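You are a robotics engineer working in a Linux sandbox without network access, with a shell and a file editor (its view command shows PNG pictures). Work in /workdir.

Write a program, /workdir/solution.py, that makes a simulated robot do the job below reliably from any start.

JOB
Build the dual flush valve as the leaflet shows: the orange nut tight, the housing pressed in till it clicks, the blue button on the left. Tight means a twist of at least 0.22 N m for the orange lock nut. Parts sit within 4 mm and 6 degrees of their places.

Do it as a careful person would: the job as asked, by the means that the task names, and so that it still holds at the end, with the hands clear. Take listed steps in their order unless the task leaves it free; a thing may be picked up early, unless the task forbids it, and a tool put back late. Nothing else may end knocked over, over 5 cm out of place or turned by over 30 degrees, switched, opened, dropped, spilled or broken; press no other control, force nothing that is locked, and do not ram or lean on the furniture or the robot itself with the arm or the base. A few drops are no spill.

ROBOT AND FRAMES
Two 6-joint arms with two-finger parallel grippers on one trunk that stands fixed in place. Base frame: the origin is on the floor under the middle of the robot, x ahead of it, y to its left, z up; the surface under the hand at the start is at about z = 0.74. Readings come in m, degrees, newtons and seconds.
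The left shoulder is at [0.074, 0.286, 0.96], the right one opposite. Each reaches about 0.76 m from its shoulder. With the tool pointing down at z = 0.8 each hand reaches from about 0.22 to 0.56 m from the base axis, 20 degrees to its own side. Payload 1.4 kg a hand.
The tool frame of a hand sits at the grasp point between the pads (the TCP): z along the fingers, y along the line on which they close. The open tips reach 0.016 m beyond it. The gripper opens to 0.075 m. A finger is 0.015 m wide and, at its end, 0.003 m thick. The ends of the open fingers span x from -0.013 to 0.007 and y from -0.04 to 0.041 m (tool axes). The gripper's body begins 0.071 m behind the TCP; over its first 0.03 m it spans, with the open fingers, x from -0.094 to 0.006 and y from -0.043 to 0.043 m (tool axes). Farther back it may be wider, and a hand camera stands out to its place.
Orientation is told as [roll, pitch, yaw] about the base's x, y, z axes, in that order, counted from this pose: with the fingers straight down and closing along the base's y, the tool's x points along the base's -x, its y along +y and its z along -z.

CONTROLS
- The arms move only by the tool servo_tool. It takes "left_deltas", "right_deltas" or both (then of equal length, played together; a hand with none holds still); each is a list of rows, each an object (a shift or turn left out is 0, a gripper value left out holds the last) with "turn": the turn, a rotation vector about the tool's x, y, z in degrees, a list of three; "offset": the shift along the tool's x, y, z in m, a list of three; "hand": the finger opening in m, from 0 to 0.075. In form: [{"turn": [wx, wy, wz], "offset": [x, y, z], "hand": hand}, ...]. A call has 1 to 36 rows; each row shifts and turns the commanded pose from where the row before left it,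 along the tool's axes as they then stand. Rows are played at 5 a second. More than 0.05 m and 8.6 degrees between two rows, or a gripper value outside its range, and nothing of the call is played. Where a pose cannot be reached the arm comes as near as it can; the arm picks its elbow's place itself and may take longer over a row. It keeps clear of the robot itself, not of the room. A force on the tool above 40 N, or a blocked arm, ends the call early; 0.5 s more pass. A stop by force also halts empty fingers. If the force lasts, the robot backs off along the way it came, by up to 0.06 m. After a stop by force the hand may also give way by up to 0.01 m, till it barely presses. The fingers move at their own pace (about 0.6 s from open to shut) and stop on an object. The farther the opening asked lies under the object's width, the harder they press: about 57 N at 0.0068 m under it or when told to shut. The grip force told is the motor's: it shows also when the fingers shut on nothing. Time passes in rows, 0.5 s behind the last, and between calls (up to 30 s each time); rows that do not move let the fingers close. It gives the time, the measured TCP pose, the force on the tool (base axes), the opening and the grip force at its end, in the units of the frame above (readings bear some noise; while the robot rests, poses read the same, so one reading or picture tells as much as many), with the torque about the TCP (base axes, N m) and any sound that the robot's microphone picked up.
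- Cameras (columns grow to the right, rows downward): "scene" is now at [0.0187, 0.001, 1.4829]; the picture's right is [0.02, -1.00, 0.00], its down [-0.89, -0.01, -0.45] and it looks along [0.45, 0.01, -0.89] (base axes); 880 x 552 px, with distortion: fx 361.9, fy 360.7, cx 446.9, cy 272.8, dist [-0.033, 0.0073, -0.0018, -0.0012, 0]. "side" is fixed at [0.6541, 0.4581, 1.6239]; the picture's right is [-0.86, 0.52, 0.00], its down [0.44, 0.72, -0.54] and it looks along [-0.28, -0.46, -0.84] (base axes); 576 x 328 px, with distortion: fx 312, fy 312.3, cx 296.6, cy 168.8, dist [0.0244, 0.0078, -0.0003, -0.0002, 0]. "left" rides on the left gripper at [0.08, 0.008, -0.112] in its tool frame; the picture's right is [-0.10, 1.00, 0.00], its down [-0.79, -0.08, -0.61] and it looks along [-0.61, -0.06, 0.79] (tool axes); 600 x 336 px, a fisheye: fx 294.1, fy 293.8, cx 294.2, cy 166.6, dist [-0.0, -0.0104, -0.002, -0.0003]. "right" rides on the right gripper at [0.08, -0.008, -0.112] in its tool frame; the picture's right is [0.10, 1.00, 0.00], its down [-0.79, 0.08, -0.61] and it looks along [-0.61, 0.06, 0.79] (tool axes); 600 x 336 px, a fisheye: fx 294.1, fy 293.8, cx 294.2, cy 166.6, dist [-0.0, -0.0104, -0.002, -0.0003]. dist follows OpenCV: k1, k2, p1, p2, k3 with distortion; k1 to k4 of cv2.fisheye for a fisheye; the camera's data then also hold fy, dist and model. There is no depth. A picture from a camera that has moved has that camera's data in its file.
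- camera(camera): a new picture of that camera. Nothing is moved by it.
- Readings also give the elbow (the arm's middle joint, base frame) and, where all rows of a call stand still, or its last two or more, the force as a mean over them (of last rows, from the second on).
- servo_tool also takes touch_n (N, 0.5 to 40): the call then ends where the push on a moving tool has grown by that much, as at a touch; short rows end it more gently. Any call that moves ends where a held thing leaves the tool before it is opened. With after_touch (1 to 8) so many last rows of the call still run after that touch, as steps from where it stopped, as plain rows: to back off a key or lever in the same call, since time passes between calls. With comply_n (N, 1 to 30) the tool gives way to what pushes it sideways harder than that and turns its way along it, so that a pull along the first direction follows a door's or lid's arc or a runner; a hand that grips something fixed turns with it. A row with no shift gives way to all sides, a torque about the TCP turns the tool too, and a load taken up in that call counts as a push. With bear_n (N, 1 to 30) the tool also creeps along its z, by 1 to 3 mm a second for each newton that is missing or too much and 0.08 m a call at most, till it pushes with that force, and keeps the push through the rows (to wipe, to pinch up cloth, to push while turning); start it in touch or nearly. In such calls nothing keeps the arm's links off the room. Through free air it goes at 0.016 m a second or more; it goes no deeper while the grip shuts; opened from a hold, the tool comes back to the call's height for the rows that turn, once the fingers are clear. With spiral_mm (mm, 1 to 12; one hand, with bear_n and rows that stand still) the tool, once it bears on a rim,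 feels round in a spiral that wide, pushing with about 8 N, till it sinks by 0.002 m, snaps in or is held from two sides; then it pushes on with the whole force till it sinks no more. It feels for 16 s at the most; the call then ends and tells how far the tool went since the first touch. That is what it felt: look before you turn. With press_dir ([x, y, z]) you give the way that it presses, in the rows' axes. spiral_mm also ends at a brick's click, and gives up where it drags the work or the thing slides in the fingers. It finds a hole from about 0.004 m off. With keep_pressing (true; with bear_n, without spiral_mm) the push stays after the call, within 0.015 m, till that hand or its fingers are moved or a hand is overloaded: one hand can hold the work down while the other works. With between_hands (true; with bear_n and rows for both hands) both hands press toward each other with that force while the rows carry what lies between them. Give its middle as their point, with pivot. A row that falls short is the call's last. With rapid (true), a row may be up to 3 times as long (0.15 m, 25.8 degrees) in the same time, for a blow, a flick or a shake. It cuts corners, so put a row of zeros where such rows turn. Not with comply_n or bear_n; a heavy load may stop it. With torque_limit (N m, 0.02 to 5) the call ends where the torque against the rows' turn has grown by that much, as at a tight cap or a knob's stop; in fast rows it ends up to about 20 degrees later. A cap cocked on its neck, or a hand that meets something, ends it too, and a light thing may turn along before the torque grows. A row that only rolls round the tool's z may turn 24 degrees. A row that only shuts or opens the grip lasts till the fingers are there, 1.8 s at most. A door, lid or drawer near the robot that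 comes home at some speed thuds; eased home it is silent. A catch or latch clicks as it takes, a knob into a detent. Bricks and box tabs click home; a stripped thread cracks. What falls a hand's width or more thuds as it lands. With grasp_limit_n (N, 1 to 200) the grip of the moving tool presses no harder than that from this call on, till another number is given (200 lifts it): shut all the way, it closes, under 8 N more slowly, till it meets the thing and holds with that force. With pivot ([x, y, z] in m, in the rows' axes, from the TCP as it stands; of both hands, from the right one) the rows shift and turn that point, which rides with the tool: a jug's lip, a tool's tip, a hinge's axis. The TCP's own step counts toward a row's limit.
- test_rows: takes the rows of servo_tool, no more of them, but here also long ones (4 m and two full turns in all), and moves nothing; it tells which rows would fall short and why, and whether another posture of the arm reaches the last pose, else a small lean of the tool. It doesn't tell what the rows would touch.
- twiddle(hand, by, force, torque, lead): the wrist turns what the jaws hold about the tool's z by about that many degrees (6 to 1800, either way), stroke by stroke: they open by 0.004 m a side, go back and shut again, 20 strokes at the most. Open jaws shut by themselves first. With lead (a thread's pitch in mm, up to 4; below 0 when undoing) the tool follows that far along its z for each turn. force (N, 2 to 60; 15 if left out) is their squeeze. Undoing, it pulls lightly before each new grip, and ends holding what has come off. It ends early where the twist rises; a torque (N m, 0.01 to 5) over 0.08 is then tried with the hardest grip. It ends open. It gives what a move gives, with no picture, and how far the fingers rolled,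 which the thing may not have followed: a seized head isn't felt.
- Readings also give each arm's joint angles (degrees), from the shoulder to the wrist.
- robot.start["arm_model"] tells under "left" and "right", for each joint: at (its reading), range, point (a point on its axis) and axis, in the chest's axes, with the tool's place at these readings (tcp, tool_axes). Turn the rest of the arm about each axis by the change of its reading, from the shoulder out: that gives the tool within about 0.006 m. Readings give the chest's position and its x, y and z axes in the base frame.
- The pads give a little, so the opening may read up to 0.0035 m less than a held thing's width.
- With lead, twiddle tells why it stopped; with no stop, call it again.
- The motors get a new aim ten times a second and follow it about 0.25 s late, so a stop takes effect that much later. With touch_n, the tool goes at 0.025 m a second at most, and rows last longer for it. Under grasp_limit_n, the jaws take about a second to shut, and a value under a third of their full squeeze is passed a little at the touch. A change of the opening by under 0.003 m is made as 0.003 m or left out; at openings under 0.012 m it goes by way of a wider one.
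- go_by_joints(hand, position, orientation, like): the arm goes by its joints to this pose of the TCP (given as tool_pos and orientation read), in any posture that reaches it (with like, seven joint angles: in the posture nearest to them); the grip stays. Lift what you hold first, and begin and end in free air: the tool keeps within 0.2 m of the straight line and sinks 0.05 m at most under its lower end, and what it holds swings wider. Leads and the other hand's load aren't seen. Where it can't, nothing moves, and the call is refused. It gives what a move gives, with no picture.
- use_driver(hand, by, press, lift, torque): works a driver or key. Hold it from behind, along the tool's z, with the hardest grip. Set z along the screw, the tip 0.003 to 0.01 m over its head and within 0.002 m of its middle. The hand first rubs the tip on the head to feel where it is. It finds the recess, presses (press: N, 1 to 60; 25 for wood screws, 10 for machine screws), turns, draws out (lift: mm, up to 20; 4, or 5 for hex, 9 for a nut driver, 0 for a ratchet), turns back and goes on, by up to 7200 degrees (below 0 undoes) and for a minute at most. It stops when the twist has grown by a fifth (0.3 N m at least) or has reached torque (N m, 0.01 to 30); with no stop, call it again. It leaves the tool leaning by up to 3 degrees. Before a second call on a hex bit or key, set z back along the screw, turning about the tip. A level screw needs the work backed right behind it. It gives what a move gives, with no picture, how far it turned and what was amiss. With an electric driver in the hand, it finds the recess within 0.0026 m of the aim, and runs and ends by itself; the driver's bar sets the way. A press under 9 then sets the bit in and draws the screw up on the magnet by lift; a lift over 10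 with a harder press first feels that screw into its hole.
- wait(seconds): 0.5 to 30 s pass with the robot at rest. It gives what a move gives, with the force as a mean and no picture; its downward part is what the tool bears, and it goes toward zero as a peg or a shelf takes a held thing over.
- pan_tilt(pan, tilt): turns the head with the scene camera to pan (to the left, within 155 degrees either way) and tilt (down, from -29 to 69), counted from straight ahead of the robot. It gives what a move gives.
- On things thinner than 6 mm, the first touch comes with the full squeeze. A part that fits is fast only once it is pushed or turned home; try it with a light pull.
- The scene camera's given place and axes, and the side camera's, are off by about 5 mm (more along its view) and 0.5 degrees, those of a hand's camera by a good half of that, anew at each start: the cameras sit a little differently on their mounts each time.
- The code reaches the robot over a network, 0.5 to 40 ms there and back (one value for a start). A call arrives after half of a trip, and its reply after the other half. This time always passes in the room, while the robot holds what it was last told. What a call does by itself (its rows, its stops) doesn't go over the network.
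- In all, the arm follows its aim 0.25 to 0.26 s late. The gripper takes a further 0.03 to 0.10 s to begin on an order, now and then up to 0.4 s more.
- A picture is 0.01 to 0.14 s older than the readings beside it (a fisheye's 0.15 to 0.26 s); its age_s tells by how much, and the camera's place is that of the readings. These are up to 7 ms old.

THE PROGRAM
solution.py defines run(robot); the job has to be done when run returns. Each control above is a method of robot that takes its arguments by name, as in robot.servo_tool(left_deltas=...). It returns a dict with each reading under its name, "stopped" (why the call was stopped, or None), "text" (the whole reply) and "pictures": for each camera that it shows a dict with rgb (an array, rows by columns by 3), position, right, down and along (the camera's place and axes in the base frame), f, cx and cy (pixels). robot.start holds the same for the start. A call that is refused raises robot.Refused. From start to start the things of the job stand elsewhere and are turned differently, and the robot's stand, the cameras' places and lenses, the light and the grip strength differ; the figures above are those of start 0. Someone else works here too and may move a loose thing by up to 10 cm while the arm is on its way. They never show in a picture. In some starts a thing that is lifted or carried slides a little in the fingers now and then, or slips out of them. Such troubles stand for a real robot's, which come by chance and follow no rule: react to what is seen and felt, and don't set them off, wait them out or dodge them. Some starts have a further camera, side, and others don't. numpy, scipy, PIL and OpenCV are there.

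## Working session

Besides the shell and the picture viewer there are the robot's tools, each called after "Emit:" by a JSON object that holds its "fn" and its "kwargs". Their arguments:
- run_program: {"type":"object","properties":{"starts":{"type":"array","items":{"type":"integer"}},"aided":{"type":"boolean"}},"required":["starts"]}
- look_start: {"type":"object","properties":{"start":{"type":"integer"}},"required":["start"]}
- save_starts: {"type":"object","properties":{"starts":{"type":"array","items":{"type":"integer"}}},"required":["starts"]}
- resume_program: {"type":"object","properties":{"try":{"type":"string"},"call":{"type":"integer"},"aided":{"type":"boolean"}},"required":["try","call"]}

Start 0 reads:
clock: 0.0
left_tool_pos: [0.2629, 0.0631, 0.9726]
left_orientation: [-0.7, 0.1, -0.8]
left_contact_force: [-0.9, 0.3, 0.0]
left_wrist_torque: [0.0, -0.02, 0.0]
left_grip_width: 0.0751
left_grasp_force: 0.1
left_joint angles: [43.6, 15.1, 0.0, 89.1, 75.4, 89.4, 42.8]
left_elbow: [0.1241, 0.239, 1.2151]
right_tool_pos: [0.3313, -0.213, 0.9702]
right_orientation: [0.6, 0.1, 0.5]
right_contact_force: [-0.4, -1.2, 0.8]
right_wrist_torque: [0.02, -0.02, 0.02]
right_grip_width: 0.0751
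right_grasp_force: 0.1
right_joint angles: [15.2, 12.0, 0.0, 93.5, 74.4, 89.4, 14.7]
right_elbow: [0.132, -0.28, 1.2181]
chest position: [0.0, 0.0001, 0.9599]
chest axes: [[1.0, 0.0, 0.0], [0.0, 1.0, 0.0], [0.0, 0.0, 1.0]]
head pan, tilt: [0.9, 63.0]
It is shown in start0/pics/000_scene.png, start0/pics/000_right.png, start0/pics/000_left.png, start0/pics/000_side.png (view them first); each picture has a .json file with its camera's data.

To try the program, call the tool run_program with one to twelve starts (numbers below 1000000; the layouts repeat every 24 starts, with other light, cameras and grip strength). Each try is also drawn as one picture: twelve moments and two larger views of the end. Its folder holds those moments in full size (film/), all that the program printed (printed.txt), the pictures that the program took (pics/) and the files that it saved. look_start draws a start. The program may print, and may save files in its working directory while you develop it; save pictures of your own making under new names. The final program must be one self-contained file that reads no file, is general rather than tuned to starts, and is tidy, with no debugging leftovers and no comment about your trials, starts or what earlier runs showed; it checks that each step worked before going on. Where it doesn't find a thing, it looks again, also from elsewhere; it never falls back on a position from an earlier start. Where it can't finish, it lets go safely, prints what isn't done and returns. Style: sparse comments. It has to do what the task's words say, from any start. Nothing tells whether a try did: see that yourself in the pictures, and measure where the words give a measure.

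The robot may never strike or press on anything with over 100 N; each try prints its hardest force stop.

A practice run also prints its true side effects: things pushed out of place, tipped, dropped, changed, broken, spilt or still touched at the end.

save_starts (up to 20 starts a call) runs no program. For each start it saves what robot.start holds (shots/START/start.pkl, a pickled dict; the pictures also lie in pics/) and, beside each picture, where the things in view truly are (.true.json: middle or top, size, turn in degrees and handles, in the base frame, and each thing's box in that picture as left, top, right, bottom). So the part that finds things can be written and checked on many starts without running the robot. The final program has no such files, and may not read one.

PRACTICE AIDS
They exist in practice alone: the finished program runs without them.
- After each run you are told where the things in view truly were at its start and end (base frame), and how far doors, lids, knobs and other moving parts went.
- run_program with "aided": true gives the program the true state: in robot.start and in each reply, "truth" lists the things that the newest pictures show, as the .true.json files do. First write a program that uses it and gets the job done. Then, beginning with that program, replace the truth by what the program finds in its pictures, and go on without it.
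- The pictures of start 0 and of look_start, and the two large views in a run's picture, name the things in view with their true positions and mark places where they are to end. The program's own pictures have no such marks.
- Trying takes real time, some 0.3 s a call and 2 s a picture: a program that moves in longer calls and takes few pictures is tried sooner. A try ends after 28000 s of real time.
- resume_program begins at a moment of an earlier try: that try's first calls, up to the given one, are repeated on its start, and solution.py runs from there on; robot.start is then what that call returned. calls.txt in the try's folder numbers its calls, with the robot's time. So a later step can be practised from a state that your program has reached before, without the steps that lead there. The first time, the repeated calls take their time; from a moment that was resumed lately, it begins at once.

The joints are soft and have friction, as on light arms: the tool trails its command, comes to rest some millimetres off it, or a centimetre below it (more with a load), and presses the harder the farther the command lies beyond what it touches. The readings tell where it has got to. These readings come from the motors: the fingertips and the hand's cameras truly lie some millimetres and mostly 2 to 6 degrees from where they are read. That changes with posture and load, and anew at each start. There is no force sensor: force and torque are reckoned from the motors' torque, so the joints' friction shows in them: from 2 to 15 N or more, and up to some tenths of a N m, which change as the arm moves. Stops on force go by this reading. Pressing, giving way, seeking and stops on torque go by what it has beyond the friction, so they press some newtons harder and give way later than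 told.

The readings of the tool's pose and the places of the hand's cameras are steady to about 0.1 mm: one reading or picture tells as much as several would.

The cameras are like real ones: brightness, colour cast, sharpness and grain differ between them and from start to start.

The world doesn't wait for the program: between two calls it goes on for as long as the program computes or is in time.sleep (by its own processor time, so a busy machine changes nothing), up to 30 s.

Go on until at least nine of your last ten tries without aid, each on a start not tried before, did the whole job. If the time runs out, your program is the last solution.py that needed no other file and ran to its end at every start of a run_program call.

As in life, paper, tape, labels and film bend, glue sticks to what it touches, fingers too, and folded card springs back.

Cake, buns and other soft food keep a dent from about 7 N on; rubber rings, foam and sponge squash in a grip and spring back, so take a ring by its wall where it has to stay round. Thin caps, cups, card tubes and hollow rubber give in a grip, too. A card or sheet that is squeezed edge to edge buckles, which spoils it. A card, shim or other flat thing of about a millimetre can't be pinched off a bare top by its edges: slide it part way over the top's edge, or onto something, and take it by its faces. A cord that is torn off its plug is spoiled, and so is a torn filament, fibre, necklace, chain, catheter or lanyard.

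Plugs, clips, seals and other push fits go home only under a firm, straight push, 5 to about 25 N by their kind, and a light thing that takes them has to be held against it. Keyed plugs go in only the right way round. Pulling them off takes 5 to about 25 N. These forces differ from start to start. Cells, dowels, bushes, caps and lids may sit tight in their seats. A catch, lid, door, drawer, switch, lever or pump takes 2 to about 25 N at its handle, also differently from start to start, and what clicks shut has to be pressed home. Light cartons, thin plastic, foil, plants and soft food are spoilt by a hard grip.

```bash
cd /workdir; ls -laR . | head -50; cat start0/pics/*.json; nproc; free -g; python3 --version; python3 -c "import cv2, scipy, numpy; print(cv2.__version__, scipy.__version__, numpy.__version__)"
```

```text
.:
total 16
drwxr-xr-x  4 agent agent 4096 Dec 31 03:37 .
drwxr-xr-x 22 root  root  4096 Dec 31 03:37 ..
drwxr-xr-x  2 agent agent 4096 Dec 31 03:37 pics
drwxr-xr-x  3 agent agent 4096 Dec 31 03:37 start0

./pics:
total 8
drwxr-xr-x 2 agent agent 4096 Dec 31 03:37 .
drwxr-xr-x 4 agent agent 4096 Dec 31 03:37 ..

./start0:
total 12
drwxr-xr-x 3 agent agent 4096 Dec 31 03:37 .
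drwxr-xr-x 4 agent agent 4096 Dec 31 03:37 ..
drwxr-xr-x 2 agent agent 4096 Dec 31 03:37 pics

./start0/pics:
total 1584
drwxr-xr-x 2 agent agent   4096 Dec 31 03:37 .
drwxr-xr-x 3 agent agent   4096 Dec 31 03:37 ..
-rw-r--r-- 1 agent agent    275 Jan  1  1970 000_left.json
-rw-r--r-- 1 agent agent 271631 Jan  1  1970 000_left.png
-rw-r--r-- 1 agent agent    272 Jan  1  1970 000_right.json
-rw-r--r-- 1 agent agent 289048 Jan  1  1970 000_right.png
-rw-r--r-- 1 agent agent    275 Jan  1  1970 000_scene.json
-rw-r--r-- 1 agent agent 736960 Jan  1  1970 000_scene.png
-rw-r--r-- 1 agent agent    277 Jan  1  1970 000_side.json
-rw-r--r-- 1 agent agent 294266 Jan  1  1970 000_side.png
{"position": [0.1833, 0.0728, 1.0838], "right": [0.1101, 0.9938, -0.0127], "down": [0.7882, -0.0796, 0.6103], "along": [0.6055, -0.0771, -0.7921], "f": 294.1, "cx": 294.2, "cy": 166.6, "fy": 293.8, "dist": [-0.0, -0.0104, -0.002, -0.0003], "model": "fisheye", "age_s": 0.185}{"position": [0.2516, -0.2223, 1.0813], "right": [-0.1066, 0.9943, 0.0105], "down": [0.7884, 0.078, 0.6102], "along": [0.6058, 0.0734, -0.7922], "f": 294.1, "cx": 294.2, "cy": 166.6, "fy": 293.8, "dist": [-0.0, -0.0104, -0.002, -0.0003], "model": "fisheye", "age_s": 0.19}{"position": [0.0187, 0.001, 1.4829], "right": [0.0154, -0.9999, 0.0], "down": [-0.8913, -0.0137, -0.4532], "along": [0.4532, 0.007, -0.8914], "f": 361.9, "cx": 446.9, "cy": 272.8, "fy": 360.7, "dist": [-0.033, 0.0073, -0.0018, -0.0012, 0], "model": "radial", "age_s": 0.106}{"position": [0.6541, 0.4581, 1.6239], "right": [-0.8565, 0.5161, 0.0], "down": [0.4356, 0.7229, -0.5363], "along": [-0.2768, -0.4593, -0.8441], "f": 312.0, "cx": 296.6, "cy": 168.8, "fy": 312.3, "dist": [0.0244, 0.0078, -0.0003, -0.0002, 0], "model": "radial", "age_s": 0.137}2
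               total        used        free      shared  buff/cache   available
Mem:               3           0           3           0           0           3
Swap:              0           0           0
Python 3.13.15
4.12.0 1.16.1 2.3.5
```

View /workdir/start0/pics/000_scene.png

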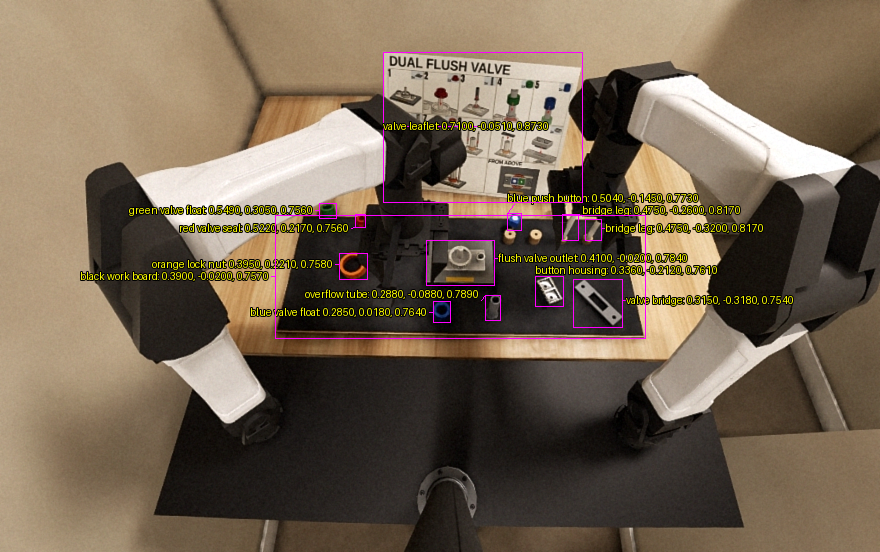

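View /workdir/start0/pics/000_right.png

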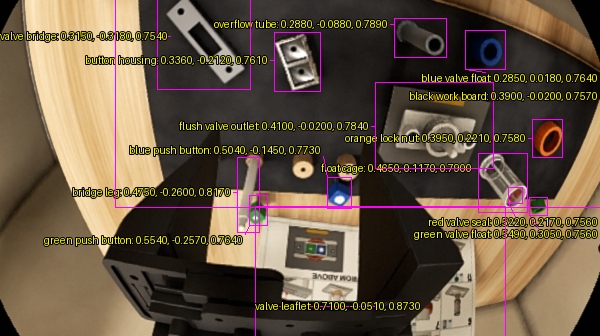

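View /workdir/start0/pics/000_left.png

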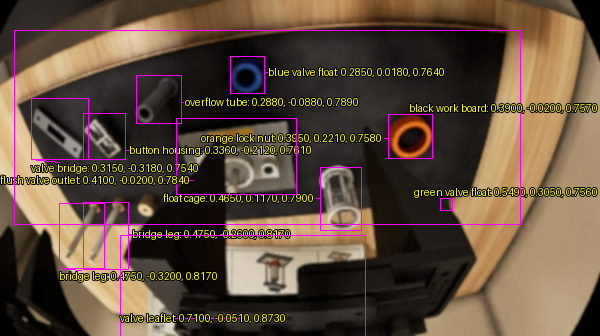

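View /workdir/start0/pics/000_side.png

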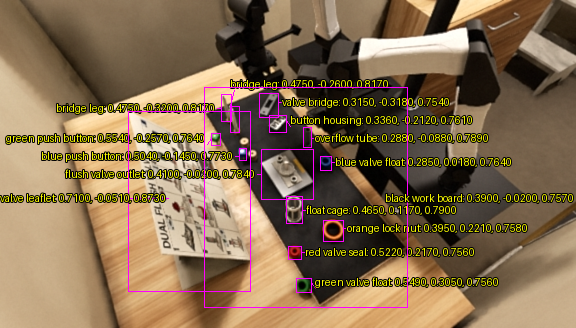

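Emit:
{"fn": "save_starts", "kwargs": {"starts": [0,1,2,3,4,5,6,7,8,9,10,11,12,13,14,15,16,17,18,19]}}

```text
shots/0: start.pkl, pics/000_scene.true.json, pics/000_right.true.json, pics/000_left.true.json, pics/000_side.true.json
shots/1: start.pkl, pics/000_scene.true.json, pics/000_right.true.json, pics/000_left.true.json, pics/000_side.true.json
shots/2: start.pkl, pics/000_scene.true.json, pics/000_right.true.json, pics/000_left.true.json, pics/000_side.true.json
shots/3: start.pkl, pics/000_scene.true.json, pics/000_right.true.json, pics/000_left.true.json, pics/000_side.true.json
shots/4: start.pkl, pics/000_scene.true.json, pics/000_right.true.json, pics/000_left.true.json, pics/000_side.true.json
shots/5: start.pkl, pics/000_scene.true.json, pics/000_right.true.json, pics/000_left.true.json, pics/000_side.true.json
shots/6: start.pkl, pics/000_scene.true.json, pics/000_right.true.json, pics/000_left.true.json, pics/000_side.true.json
shots/7: start.pkl, pics/000_scene.true.json, pics/000_right.true.json, pics/000_left.true.json, pics/000_side.true.json
shots/8: start.pkl, pics/000_scene.true.json, pics/000_right.true.json, pics/000_left.true.json, pics/000_side.true.json
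shots/9: start.pkl, pics/000_scene.true.json, pics/000_right.true.json, pics/000_left.true.json, pics/000_side.true.json
shots/10: start.pkl, pics/000_scene.true.json, pics/000_right.true.json, pics/000_left.true.json, pics/000_side.true.json
shots/11: start.pkl, pics/000_scene.true.json, pics/000_right.true.json, pics/000_left.true.json, pics/000_side.true.json
shots/12: start.pkl, pics/000_scene.true.json, pics/000_right.true.json, pics/000_left.true.json, pics/000_side.true.json
shots/13: start.pkl, pics/000_scene.true.json, pics/000_right.true.json, pics/000_left.true.json, pics/000_side.true.json
shots/14: start.pkl, pics/000_scene.true.json, pics/000_right.true.json, pics/000_left.true.json, pics/000_side.true.json
shots/15: start.pkl, pics/000_scene.true.json, pics/000_right.true.json, pics/000_left.true.json, pics/000_side.true.json
shots/16: start.pkl, pics/000_scene.true.json, pics/000_right.true.json, pics/000_left.true.json, pics/000_side.true.json
shots/17: start.pkl, pics/000_scene.true.json, pics/000_right.true.json, pics/000_left.true.json, pics/000_side.true.json
shots/18: start.pkl, pics/000_scene.true.json, pics/000_right.true.json, pics/000_left.true.json, pics/000_side.true.json
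shots/19: start.pkl, pics/000_scene.true.json, pics/000_right.true.json, pics/000_left.true.json, pics/000_side.true.json
```

Emit:
{"fn": "save_starts", "kwargs": {"starts": [20,21,22,23]}}

```text
shots/20: start.pkl, pics/000_scene.true.json, pics/000_right.true.json, pics/000_left.true.json, pics/000_side.true.json
shots/21: start.pkl, pics/000_scene.true.json, pics/000_right.true.json, pics/000_left.true.json, pics/000_side.true.json
shots/22: start.pkl, pics/000_scene.true.json, pics/000_right.true.json, pics/000_left.true.json, pics/000_side.true.json
shots/23: start.pkl, pics/000_scene.true.json, pics/000_right.true.json, pics/000_left.true.json, pics/000_side.true.json
```

```bash
cd /workdir; ls shots/0 shots/0/pics; cat shots/0/pics/000_scene.true.json; echo; python3 -c "
import pickle
d=pickle.load(open('shots/0/start.pkl','rb'))
for k,v in d.items():
    if k=='pictures':
        for c,p in v.items():
            print(c,{a:(b.shape if a=='rgb' else b) for a,b in p.items()})
    else: print(k,repr(v))
"
```

```text
shots/0:
pics
start.pkl

shots/0/pics:
000_left.json
000_left.png
000_left.true.json
000_right.json
000_right.png
000_right.true.json
000_scene.json
000_scene.png
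000_scene.true.json
000_side.json
000_side.png
000_side.true.json
{"time_s": 0.0, "things": [{"name": "red valve seal", "centre": [0.522, 0.217, 0.756], "size": [0.036, 0.034, 0.015], "yaw": -24.0, "tilt": 0, "foot_top_z": [0.749, 0.764], "box": [355, 214, 365, 227]}, {"name": "overflow tube", "centre": [0.288, -0.088, 0.789], "size": [0.028, 0.027, 0.08], "yaw": -33.0, "tilt": 0, "foot_top_z": [0.749, 0.829], "box": [485, 295, 500, 320]}, {"name": "green valve float", "centre": [0.549, 0.305, 0.756], "size": [0.035, 0.033, 0.02], "yaw": -117.0, "tilt": 23, "foot_top_z": [0.738, 0.774], "box": [319, 203, 336, 218]}, {"name": "blue valve float", "centre": [0.285, 0.018, 0.764], "size": [0.035, 0.033, 0.03], "yaw": -11.0, "tilt": 0, "foot_top_z": [0.749, 0.779], "box": [433, 301, 450, 322]}, {"name": "float cage", "centre": [0.465, 0.117, 0.79], "size": [0.05, 0.048, 0.082], "yaw": 109.0, "tilt": 0, "foot_top_z": [0.749, 0.831]}, {"name": "bridge leg", "centre": [0.475, -0.26, 0.817], "size": [0.012, 0.012, 0.136], "yaw": -90.0, "tilt": 0, "foot_top_z": [0.749, 0.885], "box": [562, 214, 578, 240]}, {"name": "bridge leg", "centre": [0.475, -0.32, 0.817], "size": [0.012, 0.012, 0.136], "yaw": -90.0, "tilt": 0, "foot_top_z": [0.749, 0.885], "box": [585, 219, 601, 240]}, {"name": "valve bridge", "centre": [0.315, -0.318, 0.754], "size": [0.112, 0.032, 0.011], "yaw": 38.0, "tilt": 0, "foot_top_z": [0.749, 0.76], "box": [573, 279, 622, 327]}, {"name": "blue push button", "centre": [0.504, -0.145, 0.773], "size": [0.023, 0.023, 0.048], "yaw": -117.0, "tilt": 0, "foot_top_z": [0.749, 0.797], "box": [507, 213, 521, 230]}, {"name": "green push button", "centre": [0.554, -0.257, 0.764], "size": [0.023, 0.023, 0.048], "yaw": 40.0, "tilt": 0, "foot_top_z": [0.74, 0.788]}, {"name": "orange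 lock nut", "centre": [0.395, 0.221, 0.758], "size": [0.058, 0.058, 0.019], "yaw": 107.0, "tilt": 0, "foot_top_z": [0.749, 0.768], "box": [339, 253, 367, 279]}, {"name": "button housing", "centre": [0.336, -0.212, 0.761], "size": [0.06, 0.034, 0.024], "yaw": 22.0, "tilt": 0, "foot_top_z": [0.749, 0.773], "box": [535, 276, 563, 306]}, {"name": "flush valve outlet", "centre": [0.41, -0.02, 0.784], "size": [0.15, 0.11, 0.07], "yaw": -90.0, "tilt": 0, "foot_top_z": [0.749, 0.819], "box": [426, 240, 494, 285]}, {"name": "black work board", "centre": [0.39, -0.02, 0.757], "size": [0.78, 0.3, 0.035], "yaw": -90.0, "tilt": 0, "foot_top_z": [0.74, 0.775], "box": [275, 215, 645, 338]}, {"name": "valve leaflet", "centre": [0.71, -0.051, 0.873], "size": [0.42, 0.193, 0.265], "yaw": -97.0, "tilt": 0, "foot_top_z": [0.74, 1.005], "box": [383, 52, 582, 202]}]}
stopped None
text 'clock: 0.0\nleft_tool_pos: [0.2629, 0.0631, 0.9726]\nleft_orientation: [-0.7, 0.1, -0.8]\nleft_contact_force: [-0.9, 0.3, 0.0]\nleft_wrist_torque: [0.0, -0.02, 0.0]\nleft_grip_width: 0.0751\nleft_grasp_force: 0.1\nleft_joint angles: [43.6, 15.1, 0.0, 89.1, 75.4, 89.4, 42.8]\nleft_elbow: [0.1241, 0.239, 1.2151]\nright_tool_pos: [0.3313, -0.213, 0.9702]\nright_orientation: [0.6, 0.1, 0.5]\nright_contact_force: [-0.4, -1.2, 0.8]\nright_wrist_torque: [0.02, -0.02, 0.02]\nright_grip_width: 0.0751\nright_grasp_force: 0.1\nright_joint angles: [15.2, 12.0, 0.0, 93.5, 74.4, 89.4, 14.7]\nright_elbow: [0.132, -0.28, 1.2181]\nchest position: [0.0, 0.0001, 0.9599]\nchest axes: [[1.0, 0.0, 0.0], [0.0, 1.0, 0.0], [0.0, 0.0, 1.0]]\nhead pan, tilt: [0.9, 63.0]'
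clock 0.0
left_tool_pos [0.2629, 0.0631, 0.9726]
left_orientation [-0.7, 0.1, -0.8]
left_contact_force [-0.9, 0.3, 0.0]
left_wrist_torque [0.0, -0.02, 0.0]
left_grip_width 0.0751
left_grasp_force 0.1
left_joint angles [43.6, 15.1, 0.0, 89.1, 75.4, 89.4, 42.8]
left_elbow [0.1241, 0.239, 1.2151]
right_tool_pos [0.3313, -0.213, 0.9702]
right_orientation [0.6, 0.1, 0.5]
right_contact_force [-0.4, -1.2, 0.8]
right_wrist_torque [0.02, -0.02, 0.02]
right_grip_width 0.0751
right_grasp_force 0.1
right_joint angles [15.2, 12.0, 0.0, 93.5, 74.4, 89.4, 14.7]
right_elbow [0.132, -0.28, 1.2181]
chest position [0.0, 0.0001, 0.9599]
chest axes [[1.0, 0.0, 0.0], [0.0, 1.0, 0.0], [0.0, 0.0, 1.0]]
head pan, tilt [0.9, 63.0]
scene {'position': array([1.8700e-02, 1.0000e-03, 1.4829e+00]), 'right': array([ 0.0154, -0.9999,  0.    ]), 'down': array([-0.8913, -0.0137, -0.4532]), 'along': array([ 0.4532,  0.007 , -0.8914]), 'f': 361.9, 'cx': 446.9, 'cy': 272.8, 'fy': 360.7, 'dist': array([-0.033 ,  0.0073, -0.0018, -0.0012,  0.    ]), 'model': 'radial', 'age_s': 0.106, 'rgb': (552, 880, 3)}
right {'position': array([ 0.2516, -0.2223,  1.0813]), 'right': array([-0.1066,  0.9943,  0.0105]), 'down': array([0.7884, 0.078 , 0.6102]), 'along': array([ 0.6058,  0.0734, -0.7922]), 'f': 294.1, 'cx': 294.2, 'cy': 166.6, 'fy': 293.8, 'dist': array([-0.    , -0.0104, -0.002 , -0.0003]), 'model': 'fisheye', 'age_s': 0.19, 'rgb': (336, 600, 3)}
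left {'position': array([0.1833, 0.0728, 1.0838]), 'right': array([ 0.1101,  0.9938, -0.0127]), 'down': array([ 0.7882, -0.0796,  0.6103]), 'along': array([ 0.6055, -0.0771, -0.7921]), 'f': 294.1, 'cx': 294.2, 'cy': 166.6, 'fy': 293.8, 'dist': array([-0.    , -0.0104, -0.002 , -0.0003]), 'model': 'fisheye', 'age_s': 0.185, 'rgb': (336, 600, 3)}
side {'position': array([0.6541, 0.4581, 1.6239]), 'right': array([-0.8565,  0.5161,  0.    ]), 'down': array([ 0.4356,  0.7229, -0.5363]), 'along': array([-0.2768, -0.4593, -0.8441]), 'f': 312.0, 'cx': 296.6, 'cy': 168.8, 'fy': 312.3, 'dist': array([ 0.0244,  0.0078, -0.0003, -0.0002,  0.    ]), 'model': 'radial', 'age_s': 0.137, 'rgb': (328, 576, 3)}
arm_model {'left': {'at': [43.6, 15.1, 0.0, 89.14, 75.38, 89.42, 42.82], 'range': [[-148.0, 173.0], [-88.0, 118.0], [0.0, 0.0], [2.0, 175.0], [-88.0, 88.0], [2.0, 178.0], [-118.0, 118.0]], 'point': [[0.06, 0.3, -0.0409], [0.0745, 0.2862, 0.0], [0.0745, 0.2862, 0.0], [0.1243, 0.2388, 0.2549], [0.3069, 0.0648, 0.2528], [0.3359, 0.0373, 0.1791], [0.3072, 0.0641, 0.1435]], 'axis': [[0.0, 0.0, -1.0], [0.6896, 0.7242, 0.0], [0.0, 0.0, 0.0], [0.6896, 0.7242, 0.0], [0.6896, 0.7242, 0.0], [0.7242, -0.6896, 0.0067], [0.0022, 0.012, 0.9999]], 'slides': [False, False, False, False, False, False, False], 'tcp': [0.2629, 0.0631, 0.0126], 'tool_axes': [[-0.9999, 0.0136, 0.002], [0.0136, 0.9998, -0.012], [-0.0022, -0.012, -0.9999]]}, 'right': {'at': [15.2, 12.01, 0.0, 93.53, 74.41, 89.4, 14.73], 'range': [[-148.0, 173.0], [-88.0, 118.0], [0.0, 0.0], [2.0, 175.0], [-88.0, 88.0], [2.0, 178.0], [-118.0, 118.0]], 'point': [[0.06, -0.3, -0.0409], [0.0793, -0.2947, 0.0], [0.0793, -0.2947, 0.0], [0.1323, -0.2803, 0.2582], [0.3756, -0.2142, 0.2504], [0.4138, -0.2039, 0.1764], [0.3756, -0.2138, 0.1411]], 'axis':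 [[0.0, 0.0, 1.0], [-0.2622, 0.965, 0.0], [0.0, 0.0, 0.0], [-0.2622, 0.965, 0.0], [-0.2622, 0.965, 0.0], [-0.965, -0.2622, -0.0008], [-0.002, 0.0103, -0.9999]], 'slides': [False, False, False, False, False, False, False], 'tcp': [0.3314, -0.2129, 0.0102], 'tool_axes': [[-1.0, -0.0082, 0.0019], [-0.0082, 0.9999, 0.0103], [-0.002, 0.0103, -0.9999]]}}
```

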